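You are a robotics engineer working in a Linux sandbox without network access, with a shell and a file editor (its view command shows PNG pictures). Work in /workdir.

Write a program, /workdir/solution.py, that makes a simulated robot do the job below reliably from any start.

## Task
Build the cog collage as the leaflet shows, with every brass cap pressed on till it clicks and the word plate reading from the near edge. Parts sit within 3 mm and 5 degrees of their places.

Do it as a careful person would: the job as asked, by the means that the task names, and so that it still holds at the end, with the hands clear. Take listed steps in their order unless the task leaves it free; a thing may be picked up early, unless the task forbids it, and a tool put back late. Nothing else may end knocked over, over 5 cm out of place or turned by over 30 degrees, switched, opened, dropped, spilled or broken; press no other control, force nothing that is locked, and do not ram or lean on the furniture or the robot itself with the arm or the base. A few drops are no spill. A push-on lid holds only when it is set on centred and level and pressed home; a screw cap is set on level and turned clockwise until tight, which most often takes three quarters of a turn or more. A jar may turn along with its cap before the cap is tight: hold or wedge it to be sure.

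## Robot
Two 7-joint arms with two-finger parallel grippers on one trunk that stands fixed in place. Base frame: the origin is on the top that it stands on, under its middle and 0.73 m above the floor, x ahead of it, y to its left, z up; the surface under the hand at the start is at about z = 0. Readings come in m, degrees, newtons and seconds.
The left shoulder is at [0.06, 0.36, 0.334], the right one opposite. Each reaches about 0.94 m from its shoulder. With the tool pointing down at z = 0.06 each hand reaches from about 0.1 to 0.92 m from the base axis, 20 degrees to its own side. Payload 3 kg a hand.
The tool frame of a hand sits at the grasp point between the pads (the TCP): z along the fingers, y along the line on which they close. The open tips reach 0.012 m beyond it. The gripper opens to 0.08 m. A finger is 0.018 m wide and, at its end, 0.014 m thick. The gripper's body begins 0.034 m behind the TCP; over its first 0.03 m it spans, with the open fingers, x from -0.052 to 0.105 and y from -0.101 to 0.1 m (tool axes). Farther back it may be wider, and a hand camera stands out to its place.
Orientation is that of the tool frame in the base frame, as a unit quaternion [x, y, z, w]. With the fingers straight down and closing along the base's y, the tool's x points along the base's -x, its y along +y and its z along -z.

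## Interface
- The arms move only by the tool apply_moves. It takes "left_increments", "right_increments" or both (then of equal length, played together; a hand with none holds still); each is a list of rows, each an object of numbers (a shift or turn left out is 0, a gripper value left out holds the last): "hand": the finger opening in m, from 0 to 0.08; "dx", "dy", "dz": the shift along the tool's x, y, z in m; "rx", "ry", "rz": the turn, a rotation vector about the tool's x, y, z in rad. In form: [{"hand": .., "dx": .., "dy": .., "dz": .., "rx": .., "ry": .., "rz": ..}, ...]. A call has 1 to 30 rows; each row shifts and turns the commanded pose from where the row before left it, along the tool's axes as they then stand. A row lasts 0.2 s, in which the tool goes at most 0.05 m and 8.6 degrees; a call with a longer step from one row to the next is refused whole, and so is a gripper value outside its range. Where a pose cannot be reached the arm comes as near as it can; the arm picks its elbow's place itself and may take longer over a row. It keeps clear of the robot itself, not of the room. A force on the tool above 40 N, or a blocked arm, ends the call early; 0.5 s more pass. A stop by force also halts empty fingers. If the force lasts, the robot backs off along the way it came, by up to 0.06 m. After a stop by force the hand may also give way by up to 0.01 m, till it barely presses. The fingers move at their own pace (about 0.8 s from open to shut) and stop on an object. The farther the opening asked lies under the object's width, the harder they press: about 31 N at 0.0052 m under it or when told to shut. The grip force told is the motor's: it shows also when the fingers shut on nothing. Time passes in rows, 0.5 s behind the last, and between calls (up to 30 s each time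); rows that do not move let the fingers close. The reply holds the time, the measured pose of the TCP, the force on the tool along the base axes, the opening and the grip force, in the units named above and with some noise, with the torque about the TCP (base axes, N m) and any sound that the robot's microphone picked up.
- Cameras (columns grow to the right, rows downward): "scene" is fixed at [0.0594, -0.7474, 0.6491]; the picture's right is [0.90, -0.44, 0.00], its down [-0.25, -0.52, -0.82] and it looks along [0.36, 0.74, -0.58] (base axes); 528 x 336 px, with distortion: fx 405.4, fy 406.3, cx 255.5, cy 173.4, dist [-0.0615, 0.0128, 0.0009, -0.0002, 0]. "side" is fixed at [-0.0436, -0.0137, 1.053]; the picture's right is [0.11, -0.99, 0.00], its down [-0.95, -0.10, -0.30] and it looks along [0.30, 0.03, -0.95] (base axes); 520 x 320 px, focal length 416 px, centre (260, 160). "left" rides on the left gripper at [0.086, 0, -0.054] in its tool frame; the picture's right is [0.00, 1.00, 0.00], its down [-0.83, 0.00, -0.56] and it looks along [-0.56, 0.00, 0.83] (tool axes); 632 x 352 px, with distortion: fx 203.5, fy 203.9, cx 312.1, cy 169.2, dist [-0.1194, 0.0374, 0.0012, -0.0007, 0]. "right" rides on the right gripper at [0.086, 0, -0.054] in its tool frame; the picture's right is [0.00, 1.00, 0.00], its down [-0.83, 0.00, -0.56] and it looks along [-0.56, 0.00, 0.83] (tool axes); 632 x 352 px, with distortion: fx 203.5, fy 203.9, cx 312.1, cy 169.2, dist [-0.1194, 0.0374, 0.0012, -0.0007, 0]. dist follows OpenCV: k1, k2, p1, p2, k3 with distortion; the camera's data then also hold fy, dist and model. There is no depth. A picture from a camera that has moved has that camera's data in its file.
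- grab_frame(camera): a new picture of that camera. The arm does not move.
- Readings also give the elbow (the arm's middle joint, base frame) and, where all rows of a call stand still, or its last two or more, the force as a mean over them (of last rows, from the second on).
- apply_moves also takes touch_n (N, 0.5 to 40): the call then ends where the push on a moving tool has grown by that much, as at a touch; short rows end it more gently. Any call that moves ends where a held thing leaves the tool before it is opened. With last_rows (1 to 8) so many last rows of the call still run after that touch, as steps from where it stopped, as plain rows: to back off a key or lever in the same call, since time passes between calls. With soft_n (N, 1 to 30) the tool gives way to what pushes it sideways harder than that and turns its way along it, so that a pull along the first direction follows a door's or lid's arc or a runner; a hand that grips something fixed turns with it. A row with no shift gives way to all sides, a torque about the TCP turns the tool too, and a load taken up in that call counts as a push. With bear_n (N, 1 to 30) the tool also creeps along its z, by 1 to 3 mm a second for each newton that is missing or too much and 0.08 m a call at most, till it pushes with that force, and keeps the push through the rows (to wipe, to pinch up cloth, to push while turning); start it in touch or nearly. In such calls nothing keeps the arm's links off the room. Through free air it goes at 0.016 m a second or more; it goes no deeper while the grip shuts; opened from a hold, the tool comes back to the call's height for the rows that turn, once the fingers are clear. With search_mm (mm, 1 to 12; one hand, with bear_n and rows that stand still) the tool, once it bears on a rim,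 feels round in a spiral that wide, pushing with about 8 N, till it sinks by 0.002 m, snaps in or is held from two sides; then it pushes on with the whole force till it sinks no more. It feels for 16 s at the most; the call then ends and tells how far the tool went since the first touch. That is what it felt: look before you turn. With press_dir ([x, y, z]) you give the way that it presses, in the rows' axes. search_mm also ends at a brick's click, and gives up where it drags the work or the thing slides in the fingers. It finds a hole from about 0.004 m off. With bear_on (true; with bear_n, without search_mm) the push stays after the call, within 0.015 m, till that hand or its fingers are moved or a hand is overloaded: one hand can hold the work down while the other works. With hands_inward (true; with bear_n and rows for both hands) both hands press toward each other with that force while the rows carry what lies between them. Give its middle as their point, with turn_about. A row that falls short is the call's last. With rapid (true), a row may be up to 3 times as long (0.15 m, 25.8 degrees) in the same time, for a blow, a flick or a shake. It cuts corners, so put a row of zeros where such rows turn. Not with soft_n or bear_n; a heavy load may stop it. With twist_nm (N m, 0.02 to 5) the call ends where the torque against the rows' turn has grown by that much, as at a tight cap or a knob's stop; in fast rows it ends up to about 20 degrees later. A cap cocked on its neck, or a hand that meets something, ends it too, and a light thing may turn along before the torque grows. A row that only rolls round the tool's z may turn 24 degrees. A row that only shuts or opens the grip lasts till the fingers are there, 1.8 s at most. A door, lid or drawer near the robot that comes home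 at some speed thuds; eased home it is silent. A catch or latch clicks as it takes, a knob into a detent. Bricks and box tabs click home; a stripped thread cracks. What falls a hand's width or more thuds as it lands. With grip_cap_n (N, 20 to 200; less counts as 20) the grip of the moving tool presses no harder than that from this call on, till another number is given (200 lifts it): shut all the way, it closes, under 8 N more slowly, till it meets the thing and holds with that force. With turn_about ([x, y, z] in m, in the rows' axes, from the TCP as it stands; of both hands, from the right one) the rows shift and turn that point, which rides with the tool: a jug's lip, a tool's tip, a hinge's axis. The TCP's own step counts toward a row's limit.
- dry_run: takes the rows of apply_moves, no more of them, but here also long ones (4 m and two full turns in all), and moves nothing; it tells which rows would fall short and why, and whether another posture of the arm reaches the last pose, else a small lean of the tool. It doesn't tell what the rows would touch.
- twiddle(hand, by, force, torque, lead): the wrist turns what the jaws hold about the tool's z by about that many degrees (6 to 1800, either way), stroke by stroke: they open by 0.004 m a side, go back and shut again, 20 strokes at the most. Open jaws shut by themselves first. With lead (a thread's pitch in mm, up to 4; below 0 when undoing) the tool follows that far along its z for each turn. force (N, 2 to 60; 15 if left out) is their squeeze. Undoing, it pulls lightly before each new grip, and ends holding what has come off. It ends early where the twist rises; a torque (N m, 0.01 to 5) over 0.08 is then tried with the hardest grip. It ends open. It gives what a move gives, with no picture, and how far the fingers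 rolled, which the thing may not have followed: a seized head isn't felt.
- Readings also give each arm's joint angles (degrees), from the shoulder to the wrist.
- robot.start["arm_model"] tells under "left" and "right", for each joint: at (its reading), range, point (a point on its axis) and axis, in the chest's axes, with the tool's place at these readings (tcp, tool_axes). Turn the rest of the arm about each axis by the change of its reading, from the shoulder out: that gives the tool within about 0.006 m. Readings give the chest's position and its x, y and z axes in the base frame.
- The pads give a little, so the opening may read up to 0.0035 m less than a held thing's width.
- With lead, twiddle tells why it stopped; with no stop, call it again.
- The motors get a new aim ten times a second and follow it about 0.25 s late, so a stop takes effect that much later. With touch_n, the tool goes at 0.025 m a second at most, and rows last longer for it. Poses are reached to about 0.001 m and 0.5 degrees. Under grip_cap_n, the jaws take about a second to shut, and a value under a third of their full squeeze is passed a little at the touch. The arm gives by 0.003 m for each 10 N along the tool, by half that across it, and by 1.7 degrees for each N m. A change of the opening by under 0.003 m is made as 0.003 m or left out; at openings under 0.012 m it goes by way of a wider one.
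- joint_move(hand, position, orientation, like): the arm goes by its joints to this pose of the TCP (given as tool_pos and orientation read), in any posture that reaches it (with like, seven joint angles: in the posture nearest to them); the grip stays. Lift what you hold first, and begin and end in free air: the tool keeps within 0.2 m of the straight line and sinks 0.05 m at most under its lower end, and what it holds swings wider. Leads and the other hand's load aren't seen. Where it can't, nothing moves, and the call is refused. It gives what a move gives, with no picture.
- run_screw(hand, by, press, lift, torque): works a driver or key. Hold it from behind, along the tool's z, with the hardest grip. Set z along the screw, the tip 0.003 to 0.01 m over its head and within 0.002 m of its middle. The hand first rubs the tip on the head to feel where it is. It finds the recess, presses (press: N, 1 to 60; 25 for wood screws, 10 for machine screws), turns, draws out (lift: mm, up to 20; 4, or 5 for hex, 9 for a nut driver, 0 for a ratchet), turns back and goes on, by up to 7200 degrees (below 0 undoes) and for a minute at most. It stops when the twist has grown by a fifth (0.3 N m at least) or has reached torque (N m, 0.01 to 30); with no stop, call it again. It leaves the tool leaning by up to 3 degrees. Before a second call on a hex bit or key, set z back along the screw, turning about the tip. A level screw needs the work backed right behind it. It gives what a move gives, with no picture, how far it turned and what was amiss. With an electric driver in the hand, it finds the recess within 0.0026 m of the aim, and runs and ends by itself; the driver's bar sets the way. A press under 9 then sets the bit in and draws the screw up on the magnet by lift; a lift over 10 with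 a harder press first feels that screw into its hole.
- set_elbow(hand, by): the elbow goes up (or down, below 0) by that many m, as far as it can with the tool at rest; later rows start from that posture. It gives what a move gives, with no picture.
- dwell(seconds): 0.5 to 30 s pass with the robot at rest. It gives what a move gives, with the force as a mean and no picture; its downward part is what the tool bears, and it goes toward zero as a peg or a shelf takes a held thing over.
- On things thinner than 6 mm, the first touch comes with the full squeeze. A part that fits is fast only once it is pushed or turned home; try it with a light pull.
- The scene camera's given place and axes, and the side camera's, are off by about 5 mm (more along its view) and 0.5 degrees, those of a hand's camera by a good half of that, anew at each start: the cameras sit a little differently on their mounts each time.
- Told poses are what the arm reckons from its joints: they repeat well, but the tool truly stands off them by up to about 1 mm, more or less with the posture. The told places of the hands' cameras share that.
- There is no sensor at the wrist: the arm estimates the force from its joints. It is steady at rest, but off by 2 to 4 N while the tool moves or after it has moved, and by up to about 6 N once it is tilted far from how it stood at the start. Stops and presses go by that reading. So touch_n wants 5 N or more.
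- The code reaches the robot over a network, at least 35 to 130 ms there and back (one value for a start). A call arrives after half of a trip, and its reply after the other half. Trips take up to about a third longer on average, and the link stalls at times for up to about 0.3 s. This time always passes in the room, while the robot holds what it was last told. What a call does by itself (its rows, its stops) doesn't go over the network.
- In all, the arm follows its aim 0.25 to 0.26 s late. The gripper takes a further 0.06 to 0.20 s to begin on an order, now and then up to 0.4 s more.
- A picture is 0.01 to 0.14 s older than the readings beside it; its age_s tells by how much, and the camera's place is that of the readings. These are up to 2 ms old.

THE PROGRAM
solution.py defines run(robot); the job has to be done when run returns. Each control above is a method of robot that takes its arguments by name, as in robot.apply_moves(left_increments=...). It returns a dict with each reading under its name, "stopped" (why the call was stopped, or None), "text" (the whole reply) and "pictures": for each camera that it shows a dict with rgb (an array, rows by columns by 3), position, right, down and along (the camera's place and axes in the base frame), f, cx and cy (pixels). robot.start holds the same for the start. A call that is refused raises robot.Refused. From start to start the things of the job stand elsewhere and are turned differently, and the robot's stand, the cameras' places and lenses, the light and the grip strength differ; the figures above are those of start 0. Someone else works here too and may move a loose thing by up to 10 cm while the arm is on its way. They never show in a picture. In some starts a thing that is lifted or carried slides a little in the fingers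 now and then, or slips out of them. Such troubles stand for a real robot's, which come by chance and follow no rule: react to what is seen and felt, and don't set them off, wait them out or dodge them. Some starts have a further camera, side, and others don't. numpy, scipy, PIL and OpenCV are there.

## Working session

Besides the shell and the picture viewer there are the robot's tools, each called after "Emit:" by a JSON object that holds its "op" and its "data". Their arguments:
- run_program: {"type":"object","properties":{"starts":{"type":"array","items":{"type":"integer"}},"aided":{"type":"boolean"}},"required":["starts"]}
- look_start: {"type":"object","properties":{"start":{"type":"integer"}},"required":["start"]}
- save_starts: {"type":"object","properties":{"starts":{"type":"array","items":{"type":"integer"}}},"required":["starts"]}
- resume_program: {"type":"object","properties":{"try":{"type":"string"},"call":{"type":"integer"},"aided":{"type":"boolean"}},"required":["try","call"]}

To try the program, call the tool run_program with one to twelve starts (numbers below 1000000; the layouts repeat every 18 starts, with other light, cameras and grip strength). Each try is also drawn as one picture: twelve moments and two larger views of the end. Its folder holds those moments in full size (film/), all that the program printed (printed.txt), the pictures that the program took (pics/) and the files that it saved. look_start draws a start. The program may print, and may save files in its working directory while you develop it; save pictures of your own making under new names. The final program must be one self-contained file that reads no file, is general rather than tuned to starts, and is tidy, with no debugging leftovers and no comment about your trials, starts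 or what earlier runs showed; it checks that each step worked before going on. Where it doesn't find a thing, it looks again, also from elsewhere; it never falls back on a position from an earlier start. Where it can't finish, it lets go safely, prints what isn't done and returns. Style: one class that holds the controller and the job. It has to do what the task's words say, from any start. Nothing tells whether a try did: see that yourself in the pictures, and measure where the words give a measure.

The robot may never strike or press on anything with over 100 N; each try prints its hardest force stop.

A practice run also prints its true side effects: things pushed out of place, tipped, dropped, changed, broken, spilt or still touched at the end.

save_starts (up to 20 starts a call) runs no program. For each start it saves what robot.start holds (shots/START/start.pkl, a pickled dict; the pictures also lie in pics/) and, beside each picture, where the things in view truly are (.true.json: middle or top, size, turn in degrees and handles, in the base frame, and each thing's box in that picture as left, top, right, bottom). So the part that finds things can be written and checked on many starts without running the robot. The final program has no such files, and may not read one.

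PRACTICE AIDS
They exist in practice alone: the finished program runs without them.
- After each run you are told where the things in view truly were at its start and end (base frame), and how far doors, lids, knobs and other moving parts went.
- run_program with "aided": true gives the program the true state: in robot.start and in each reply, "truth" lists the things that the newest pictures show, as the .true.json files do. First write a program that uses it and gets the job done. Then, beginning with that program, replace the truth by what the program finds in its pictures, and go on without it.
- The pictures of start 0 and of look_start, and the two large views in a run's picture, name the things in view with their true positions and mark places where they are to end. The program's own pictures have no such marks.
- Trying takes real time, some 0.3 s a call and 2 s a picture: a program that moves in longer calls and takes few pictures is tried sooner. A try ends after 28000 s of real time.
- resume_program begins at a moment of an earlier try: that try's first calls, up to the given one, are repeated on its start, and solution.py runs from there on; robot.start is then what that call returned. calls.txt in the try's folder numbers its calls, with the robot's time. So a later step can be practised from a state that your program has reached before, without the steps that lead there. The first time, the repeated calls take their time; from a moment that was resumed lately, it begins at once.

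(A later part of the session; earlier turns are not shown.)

View /workdir/v/a.png

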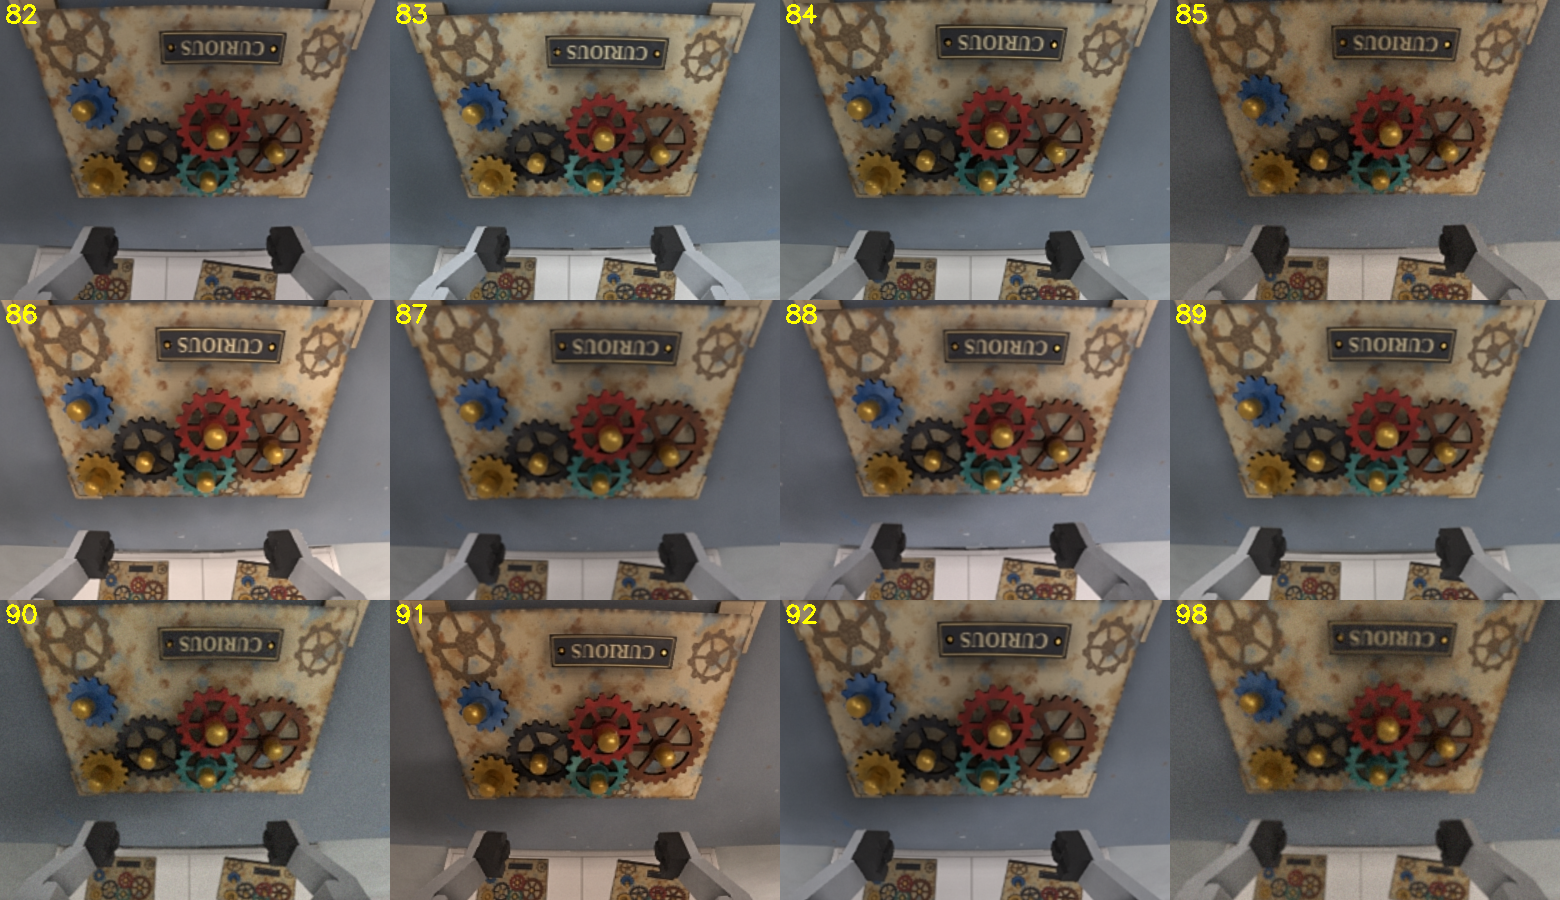

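Emit:
{"op": "run_program", "data": {"starts": [93,94,95,96,97,99]}}

```text
start 93: the program ran to its end; ended at 1181 s after 765 calls; force stops 0; side effects: none; picture: runs/027_start93/film.png
truly, at the start (base frame, m): brown cog middle [0.41, -0.225, 0.018], turned -90.0 degrees; black cog middle [0.212, 0.18, 0.018], turned 12.0 degrees; blue cog middle [0.435, 0.269, 0.018], turned -147.0 degrees; teal cog middle [0.215, -0.278, 0.018], turned -90.0 degrees; short cog spacer middle [0.424, -0.025, 0.016], turned -10.0 degrees; gold cog middle [0.432, 0.163, 0.018], turned -95.0 degrees; short cog spacer middle [0.429, -0.099, 0.016], turned -11.0 degrees; red cog middle [0.32, -0.315, 0.018], turned -5.0 degrees; tall cog spacer middle [0.376, -0.305, 0.021], turned 64.0 degrees; black word plate middle [0.455, 0.06, 0.016], turned -86.0 degrees; brass post cap middle [0.186, 0.342, 0.007], turned 180.0 degrees; brass post cap middle [0.215, 0.3, 0.018], turned 134.0 degrees; brass post cap middle [0.328, 0.37, 0.018], turned -73.0 degrees; brass post cap middle [0.41, -0.32, 0.018], turned -90.0 degrees; brass post cap middle [0.368, -0.381, 0.018], turned -149.0 degrees; brass post cap middle [0.486, -0.312, 0.018], turned -22.0 degrees
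truly, at the end (base frame, m): brown cog middle [0.331, 0.063, 0.03], turned -30.0 degrees; black cog middle [0.34, -0.048, 0.03], turned -18.0 degrees; blue cog middle [0.294, -0.094, 0.03], turned 179.0 degrees; teal cog middle [0.354, 0.005, 0.04], turned -89.0 degrees; short cog spacer middle [0.354, 0.004, 0.028], turned -51.0 degrees; gold cog middle [0.358, -0.094, 0.04], turned -116.0 degrees; short cog spacer middle [0.359, -0.094, 0.028], turned -62.0 degrees; red cog middle [0.308, 0.008, 0.05], turned 91.0 degrees; tall cog spacer middle [0.308, 0.008, 0.033], turned 132.0 degrees; black word plate middle [0.252, 0.012, 0.028], turned -90.0 degrees; brass post cap middle [0.354, 0.004, 0.055], turned 136.0 degrees; brass post cap middle [0.332, 0.062, 0.045], turned 111.0 degrees; brass post cap middle [0.308, 0.008, 0.065], turned -133.0 degrees; brass post cap middle [0.358, -0.094, 0.055], turned -61.0 degrees; brass post cap middle [0.34, -0.048, 0.045], turned -104.0 degrees; brass post cap middle [0.294, -0.094, 0.045], turned 23.0 degrees

start 94: the program ran to its end; ended at 1301 s after 867 calls; force stops 0; side effects: none; picture: runs/027_start94/film.png
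truly, at the start (base frame, m): brown cog middle [0.41, -0.225, 0.018], turned -90.0 degrees; black cog middle [0.219, 0.197, 0.018], turned -113.0 degrees; blue cog middle [0.388, 0.231, 0.018], turned 170.0 degrees; teal cog middle [0.219, -0.221, 0.018], turned 130.0 degrees; short cog spacer middle [0.463, 0.261, 0.016], turned -162.0 degrees; gold cog middle [0.439, 0.163, 0.018], turned -3.0 degrees; short cog spacer middle [0.457, -0.137, 0.016], turned -143.0 degrees; red cog middle [0.32, -0.315, 0.018], turned -5.0 degrees; tall cog spacer middle [0.488, -0.226, 0.021], turned 78.0 degrees; black word plate middle [0.455, 0.06, 0.016], turned -86.0 degrees; brass post cap middle [0.25, 0.426, 0.007], turned -11.0 degrees; brass post cap middle [0.197, 0.315, 0.018], turned -11.0 degrees; brass post cap middle [0.305, 0.35, 0.018], turned -90.0 degrees; brass post cap middle [0.394, -0.301, 0.018], turned 65.0 degrees; brass post cap middle [0.378, -0.395, 0.018], turned -46.0 degrees; brass post cap middle [0.541, -0.353, 0.007], turned 93.0 degrees
truly, at the end (base frame, m): brown cog middle [0.332, 0.063, 0.03], turned -30.0 degrees; black cog middle [0.341, -0.048, 0.03], turned -90.0 degrees; blue cog middle [0.294, -0.093, 0.03], turned 120.0 degrees; teal cog middle [0.354, 0.004, 0.04], turned 90.0 degrees; short cog spacer middle [0.354, 0.004, 0.028], turned 165.0 degrees; gold cog middle [0.358, -0.093, 0.04], turned -38.0 degrees; short cog spacer middle [0.358, -0.093, 0.028], turned -132.0 degrees; red cog middle [0.308, 0.008, 0.05], turned 92.0 degrees; tall cog spacer middle [0.309, 0.009, 0.033], turned 109.0 degrees; black word plate middle [0.253, 0.012, 0.028], turned -90.0 degrees; brass post cap middle [0.308, 0.008, 0.065], turned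 -78.0 degrees; brass post cap middle [0.354, 0.004, 0.055], turned -28.0 degrees; brass post cap middle [0.332, 0.062, 0.045], turned -165.0 degrees; brass post cap middle [0.294, -0.094, 0.045], turned 109.0 degrees; brass post cap middle [0.358, -0.094, 0.055], turned -1.0 degrees; brass post cap middle [0.34, -0.048, 0.045], turned -56.0 degrees

start 95: the program ran to its end; ended at 1242 s after 813 calls; force stops 0; side effects: none; picture: runs/027_start95/film.png
truly, at the start (base frame, m): brown cog middle [0.429, -0.221, 0.018], turned -175.0 degrees; black cog middle [0.228, 0.199, 0.018], turned -32.0 degrees; blue cog middle [0.32, 0.289, 0.018], turned 153.0 degrees; teal cog middle [0.243, -0.24, 0.018], turned -75.0 degrees; short cog spacer middle [0.447, -0.113, 0.016], turned -8.0 degrees; gold cog middle [0.43, 0.19, 0.018], turned 42.0 degrees; short cog spacer middle [0.419, -0.032, 0.016], turned -71.0 degrees; red cog middle [0.31, -0.371, 0.018], turned -169.0 degrees; tall cog spacer middle [0.496, -0.435, 0.008], turned -178.0 degrees; black word plate middle [0.455, 0.06, 0.016], turned -86.0 degrees; brass post cap middle [0.172, 0.376, 0.007], turned 4.0 degrees; brass post cap middle [0.252, 0.33, 0.018], turned -93.0 degrees; brass post cap middle [0.305, 0.35, 0.018], turned -90.0 degrees; brass post cap middle [0.415, -0.348, 0.018], turned 44.0 degrees; brass post cap middle [0.393, -0.392, 0.018], turned -163.0 degrees; brass post cap middle [0.475, -0.381, 0.018], turned -146.0 degrees
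truly, at the end (base frame, m): brown cog middle [0.332, 0.062, 0.03], turned -150.0 degrees; black cog middle [0.34, -0.049, 0.03], turned -18.0 degrees; blue cog middle [0.294, -0.094, 0.03], turned 120.0 degrees; teal cog middle [0.354, 0.004, 0.04], turned -90.0 degrees; short cog spacer middle [0.358, -0.094, 0.028], turned 6.0 degrees; gold cog middle [0.358, -0.095, 0.04], turned 13.0 degrees; short cog spacer middle [0.354, 0.004, 0.028], turned -146.0 degrees; red cog middle [0.308, 0.007, 0.05], turned -90.0 degrees; tall cog spacer middle [0.308, 0.007, 0.033], turned -17.0 degrees; black word plate middle [0.252, 0.012, 0.028], turned -90.0 degrees; brass post cap middle [0.332, 0.062, 0.045], turned -7.0 degrees; brass post cap middle [0.308, 0.008, 0.065], turned -121.0 degrees; brass post cap middle [0.354, 0.004, 0.055], turned -135.0 degrees; brass post cap middle [0.294, -0.094, 0.045], turned 90.0 degrees; brass post cap middle [0.358, -0.094, 0.055], turned -119.0 degrees; brass post cap middle [0.34, -0.048, 0.045], turned -99.0 degrees

start 96: the program ran to its end; ended at 1014 s after 731 calls; force stops 0; side effects: none; picture: runs/027_start96/film.png
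truly, at the start (base frame, m): brown cog middle [0.41, -0.225, 0.018], turned -90.0 degrees; black cog middle [0.23, 0.183, 0.018], turned -148.0 degrees; blue cog middle [0.362, 0.237, 0.018], turned 7.0 degrees; teal cog middle [0.296, -0.188, 0.018], turned 14.0 degrees; short cog spacer middle [0.447, -0.146, 0.016], turned 91.0 degrees; gold cog middle [0.431, 0.187, 0.018], turned 30.0 degrees; short cog spacer middle [0.472, -0.097, 0.016], turned 115.0 degrees; red cog middle [0.32, -0.315, 0.018], turned -5.0 degrees; tall cog spacer middle [0.481, -0.229, 0.021], turned 122.0 degrees; black word plate middle [0.455, 0.06, 0.016], turned -86.0 degrees; brass post cap middle [0.227, 0.341, 0.018], turned 85.0 degrees; brass post cap middle [0.157, 0.271, 0.007], turned -124.0 degrees; brass post cap middle [0.313, 0.379, 0.018], turned -161.0 degrees; brass post cap middle [0.41, -0.32, 0.018], turned -90.0 degrees; brass post cap middle [0.377, -0.335, 0.018], turned -100.0 degrees; brass post cap middle [0.498, -0.371, 0.018], turned 60.0 degrees
truly, at the end (base frame, m): brown cog middle [0.332, 0.062, 0.03], turned -30.0 degrees; black cog middle [0.341, -0.048, 0.03], turned -162.0 degrees; blue cog middle [0.294, -0.095, 0.03], turned -30.0 degrees; teal cog middle [0.354, 0.004, 0.04], turned 0.0 degrees; short cog spacer middle [0.354, 0.003, 0.028], turned 136.0 degrees; gold cog middle [0.358, -0.094, 0.04], turned -11.0 degrees; short cog spacer middle [0.359, -0.094, 0.028], turned -132.0 degrees; red cog middle [0.308, 0.008, 0.05], turned 90.0 degrees; tall cog spacer middle [0.308, 0.007, 0.033], turned -167.0 degrees; black word plate middle [0.252, 0.012, 0.028], turned -90.0 degrees; brass post cap middle [0.308, 0.008, 0.065], turned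 46.0 degrees; brass post cap middle [0.332, 0.062, 0.045], turned -107.0 degrees; brass post cap middle [0.354, 0.004, 0.055], turned 139.0 degrees; brass post cap middle [0.294, -0.094, 0.045], turned -74.0 degrees; brass post cap middle [0.358, -0.094, 0.055], turned -70.0 degrees; brass post cap middle [0.34, -0.048, 0.045], turned 105.0 degrees

start 97: the program ran to its end; ended at 1232 s after 811 calls; force stops 0; side effects: none; picture: runs/027_start97/film.png
truly, at the start (base frame, m): brown cog middle [0.41, -0.225, 0.018], turned -90.0 degrees; black cog middle [0.217, 0.178, 0.018], turned 169.0 degrees; blue cog middle [0.412, 0.265, 0.018], turned 106.0 degrees; teal cog middle [0.187, -0.189, 0.016], turned 28.0 degrees; short cog spacer middle [0.489, -0.077, 0.016], turned -146.0 degrees; gold cog middle [0.439, 0.173, 0.018], turned -98.0 degrees; short cog spacer middle [0.387, 0.141, 0.016], turned 123.0 degrees; red cog middle [0.325, -0.35, 0.018], turned 141.0 degrees; tall cog spacer middle [0.493, -0.324, 0.021], turned 130.0 degrees; black word plate middle [0.455, 0.06, 0.016], turned -86.0 degrees; brass post cap middle [0.197, 0.36, 0.018], turned -137.0 degrees; brass post cap middle [0.187, 0.289, 0.007], turned 90.0 degrees; brass post cap middle [0.354, 0.356, 0.018], turned -26.0 degrees; brass post cap middle [0.416, -0.288, 0.018], turned 77.0 degrees; brass post cap middle [0.41, -0.37, 0.018], turned -90.0 degrees; brass post cap middle [0.482, -0.27, 0.018], turned -143.0 degrees
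truly, at the end (base frame, m): brown cog middle [0.333, 0.062, 0.03], turned -90.0 degrees; black cog middle [0.341, -0.048, 0.03], turned -161.0 degrees; blue cog middle [0.294, -0.094, 0.03], turned 60.0 degrees; teal cog middle [0.354, 0.004, 0.04], turned 0.0 degrees; gold cog middle [0.359, -0.094, 0.04], turned -116.0 degrees; red cog middle [0.309, 0.008, 0.05], turned -89.0 degrees; tall cog spacer middle [0.309, 0.008, 0.033], turned 130.0 degrees; black word plate middle [0.252, 0.011, 0.028], turned -90.0 degrees; brass post cap middle [0.354, 0.004, 0.055], turned 176.0 degrees; brass post cap middle [0.332, 0.062, 0.045], turned 99.0 degrees; brass post cap middle [0.308, 0.008, 0.065], turned -86.0 degrees; brass post cap middle [0.295, -0.094, 0.045], turned 108.0 degrees; brass post cap middle [0.341, -0.048, 0.045], turned -45.0 degrees; brass post cap middle [0.359, -0.094, 0.055], turned -113.0 degrees; teal t-shirt middle [0.158, -0.688, 0.022], its own corners (two of the hem, then the upper outer ends) [[0.106, -0.695, 0.005], [0.125, -0.686, 0.002], [0.195, -0.745, 0.001], [0.073, -0.61, 0.001]], the middle of its top edge [0.206, -0.643, 0.002], 23% lying open

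start 99: the program ran to its end; ended at 1231 s after 827 calls; force stops 0; side effects: none; picture: runs/027_start99/film.png
truly, at the start (base frame, m): brown cog middle [0.41, -0.225, 0.018], turned -90.0 degrees; black cog middle [0.222, 0.202, 0.018], turned 72.0 degrees; blue cog middle [0.36, 0.282, 0.018], turned 43.0 degrees; teal cog middle [0.212, -0.23, 0.018], turned 108.0 degrees; short cog spacer middle [0.455, -0.022, 0.016], turned 127.0 degrees; gold cog middle [0.437, 0.263, 0.018], turned -17.0 degrees; short cog spacer middle [0.478, 0.132, 0.016], turned -144.0 degrees; red cog middle [0.32, -0.315, 0.018], turned -5.0 degrees; tall cog spacer middle [0.494, -0.303, 0.021], turned -28.0 degrees; black word plate middle [0.455, 0.06, 0.016], turned -86.0 degrees; brass post cap middle [0.272, 0.425, 0.008], turned -19.0 degrees; brass post cap middle [0.182, 0.296, 0.007], turned -68.0 degrees; brass post cap middle [0.343, 0.344, 0.018], turned -152.0 degrees; brass post cap middle [0.394, -0.309, 0.018], turned -30.0 degrees; brass post cap middle [0.41, -0.37, 0.018], turned -90.0 degrees; brass post cap middle [0.496, -0.389, 0.018], turned 76.0 degrees
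truly, at the end (base frame, m): brown cog middle [0.332, 0.062, 0.03], turned -30.0 degrees; black cog middle [0.34, -0.048, 0.03], turned 54.0 degrees; blue cog middle [0.295, -0.094, 0.03], turned 0.0 degrees; teal cog middle [0.354, 0.004, 0.04], turned 90.0 degrees; short cog spacer middle [0.358, -0.094, 0.028], turned 127.0 degrees; gold cog middle [0.358, -0.094, 0.04], turned -64.0 degrees; short cog spacer middle [0.354, 0.003, 0.028], turned 158.0 degrees; red cog middle [0.307, 0.008, 0.05], turned 90.0 degrees; tall cog spacer middle [0.308, 0.008, 0.033], turned 17.0 degrees; black word plate middle [0.252, 0.012, 0.028], turned -90.0 degrees; brass post cap middle [0.354, 0.004, 0.055], turned -64.0 degrees; brass post cap middle [0.308, 0.008, 0.065], turned -97.0 degrees; brass post cap middle [0.332, 0.062, 0.045], turned -151.0 degrees; brass post cap middle [0.358, -0.094, 0.055], turned -1.0 degrees; brass post cap middle [0.294, -0.094, 0.045], turned -45.0 degrees; brass post cap middle [0.34, -0.048, 0.045], turned 121.0 degrees
```

View /workdir/v/a.png

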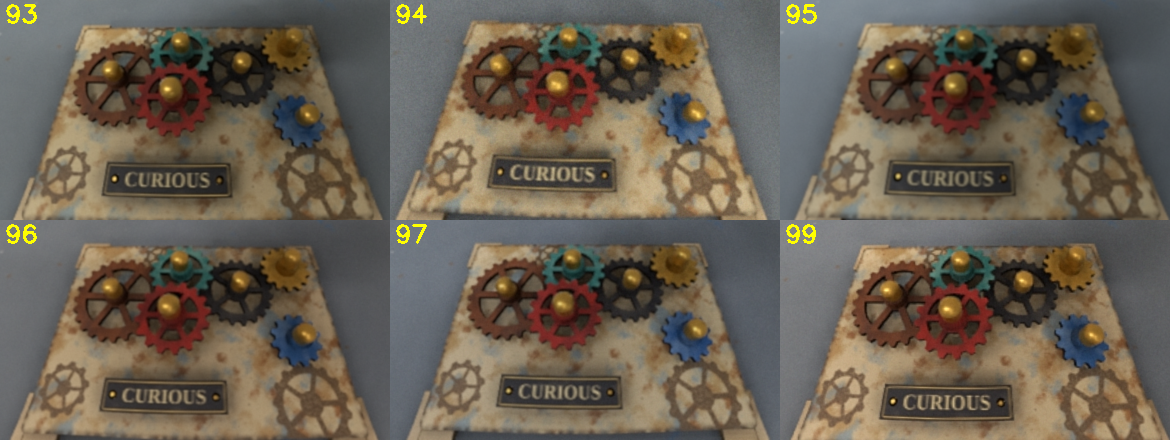

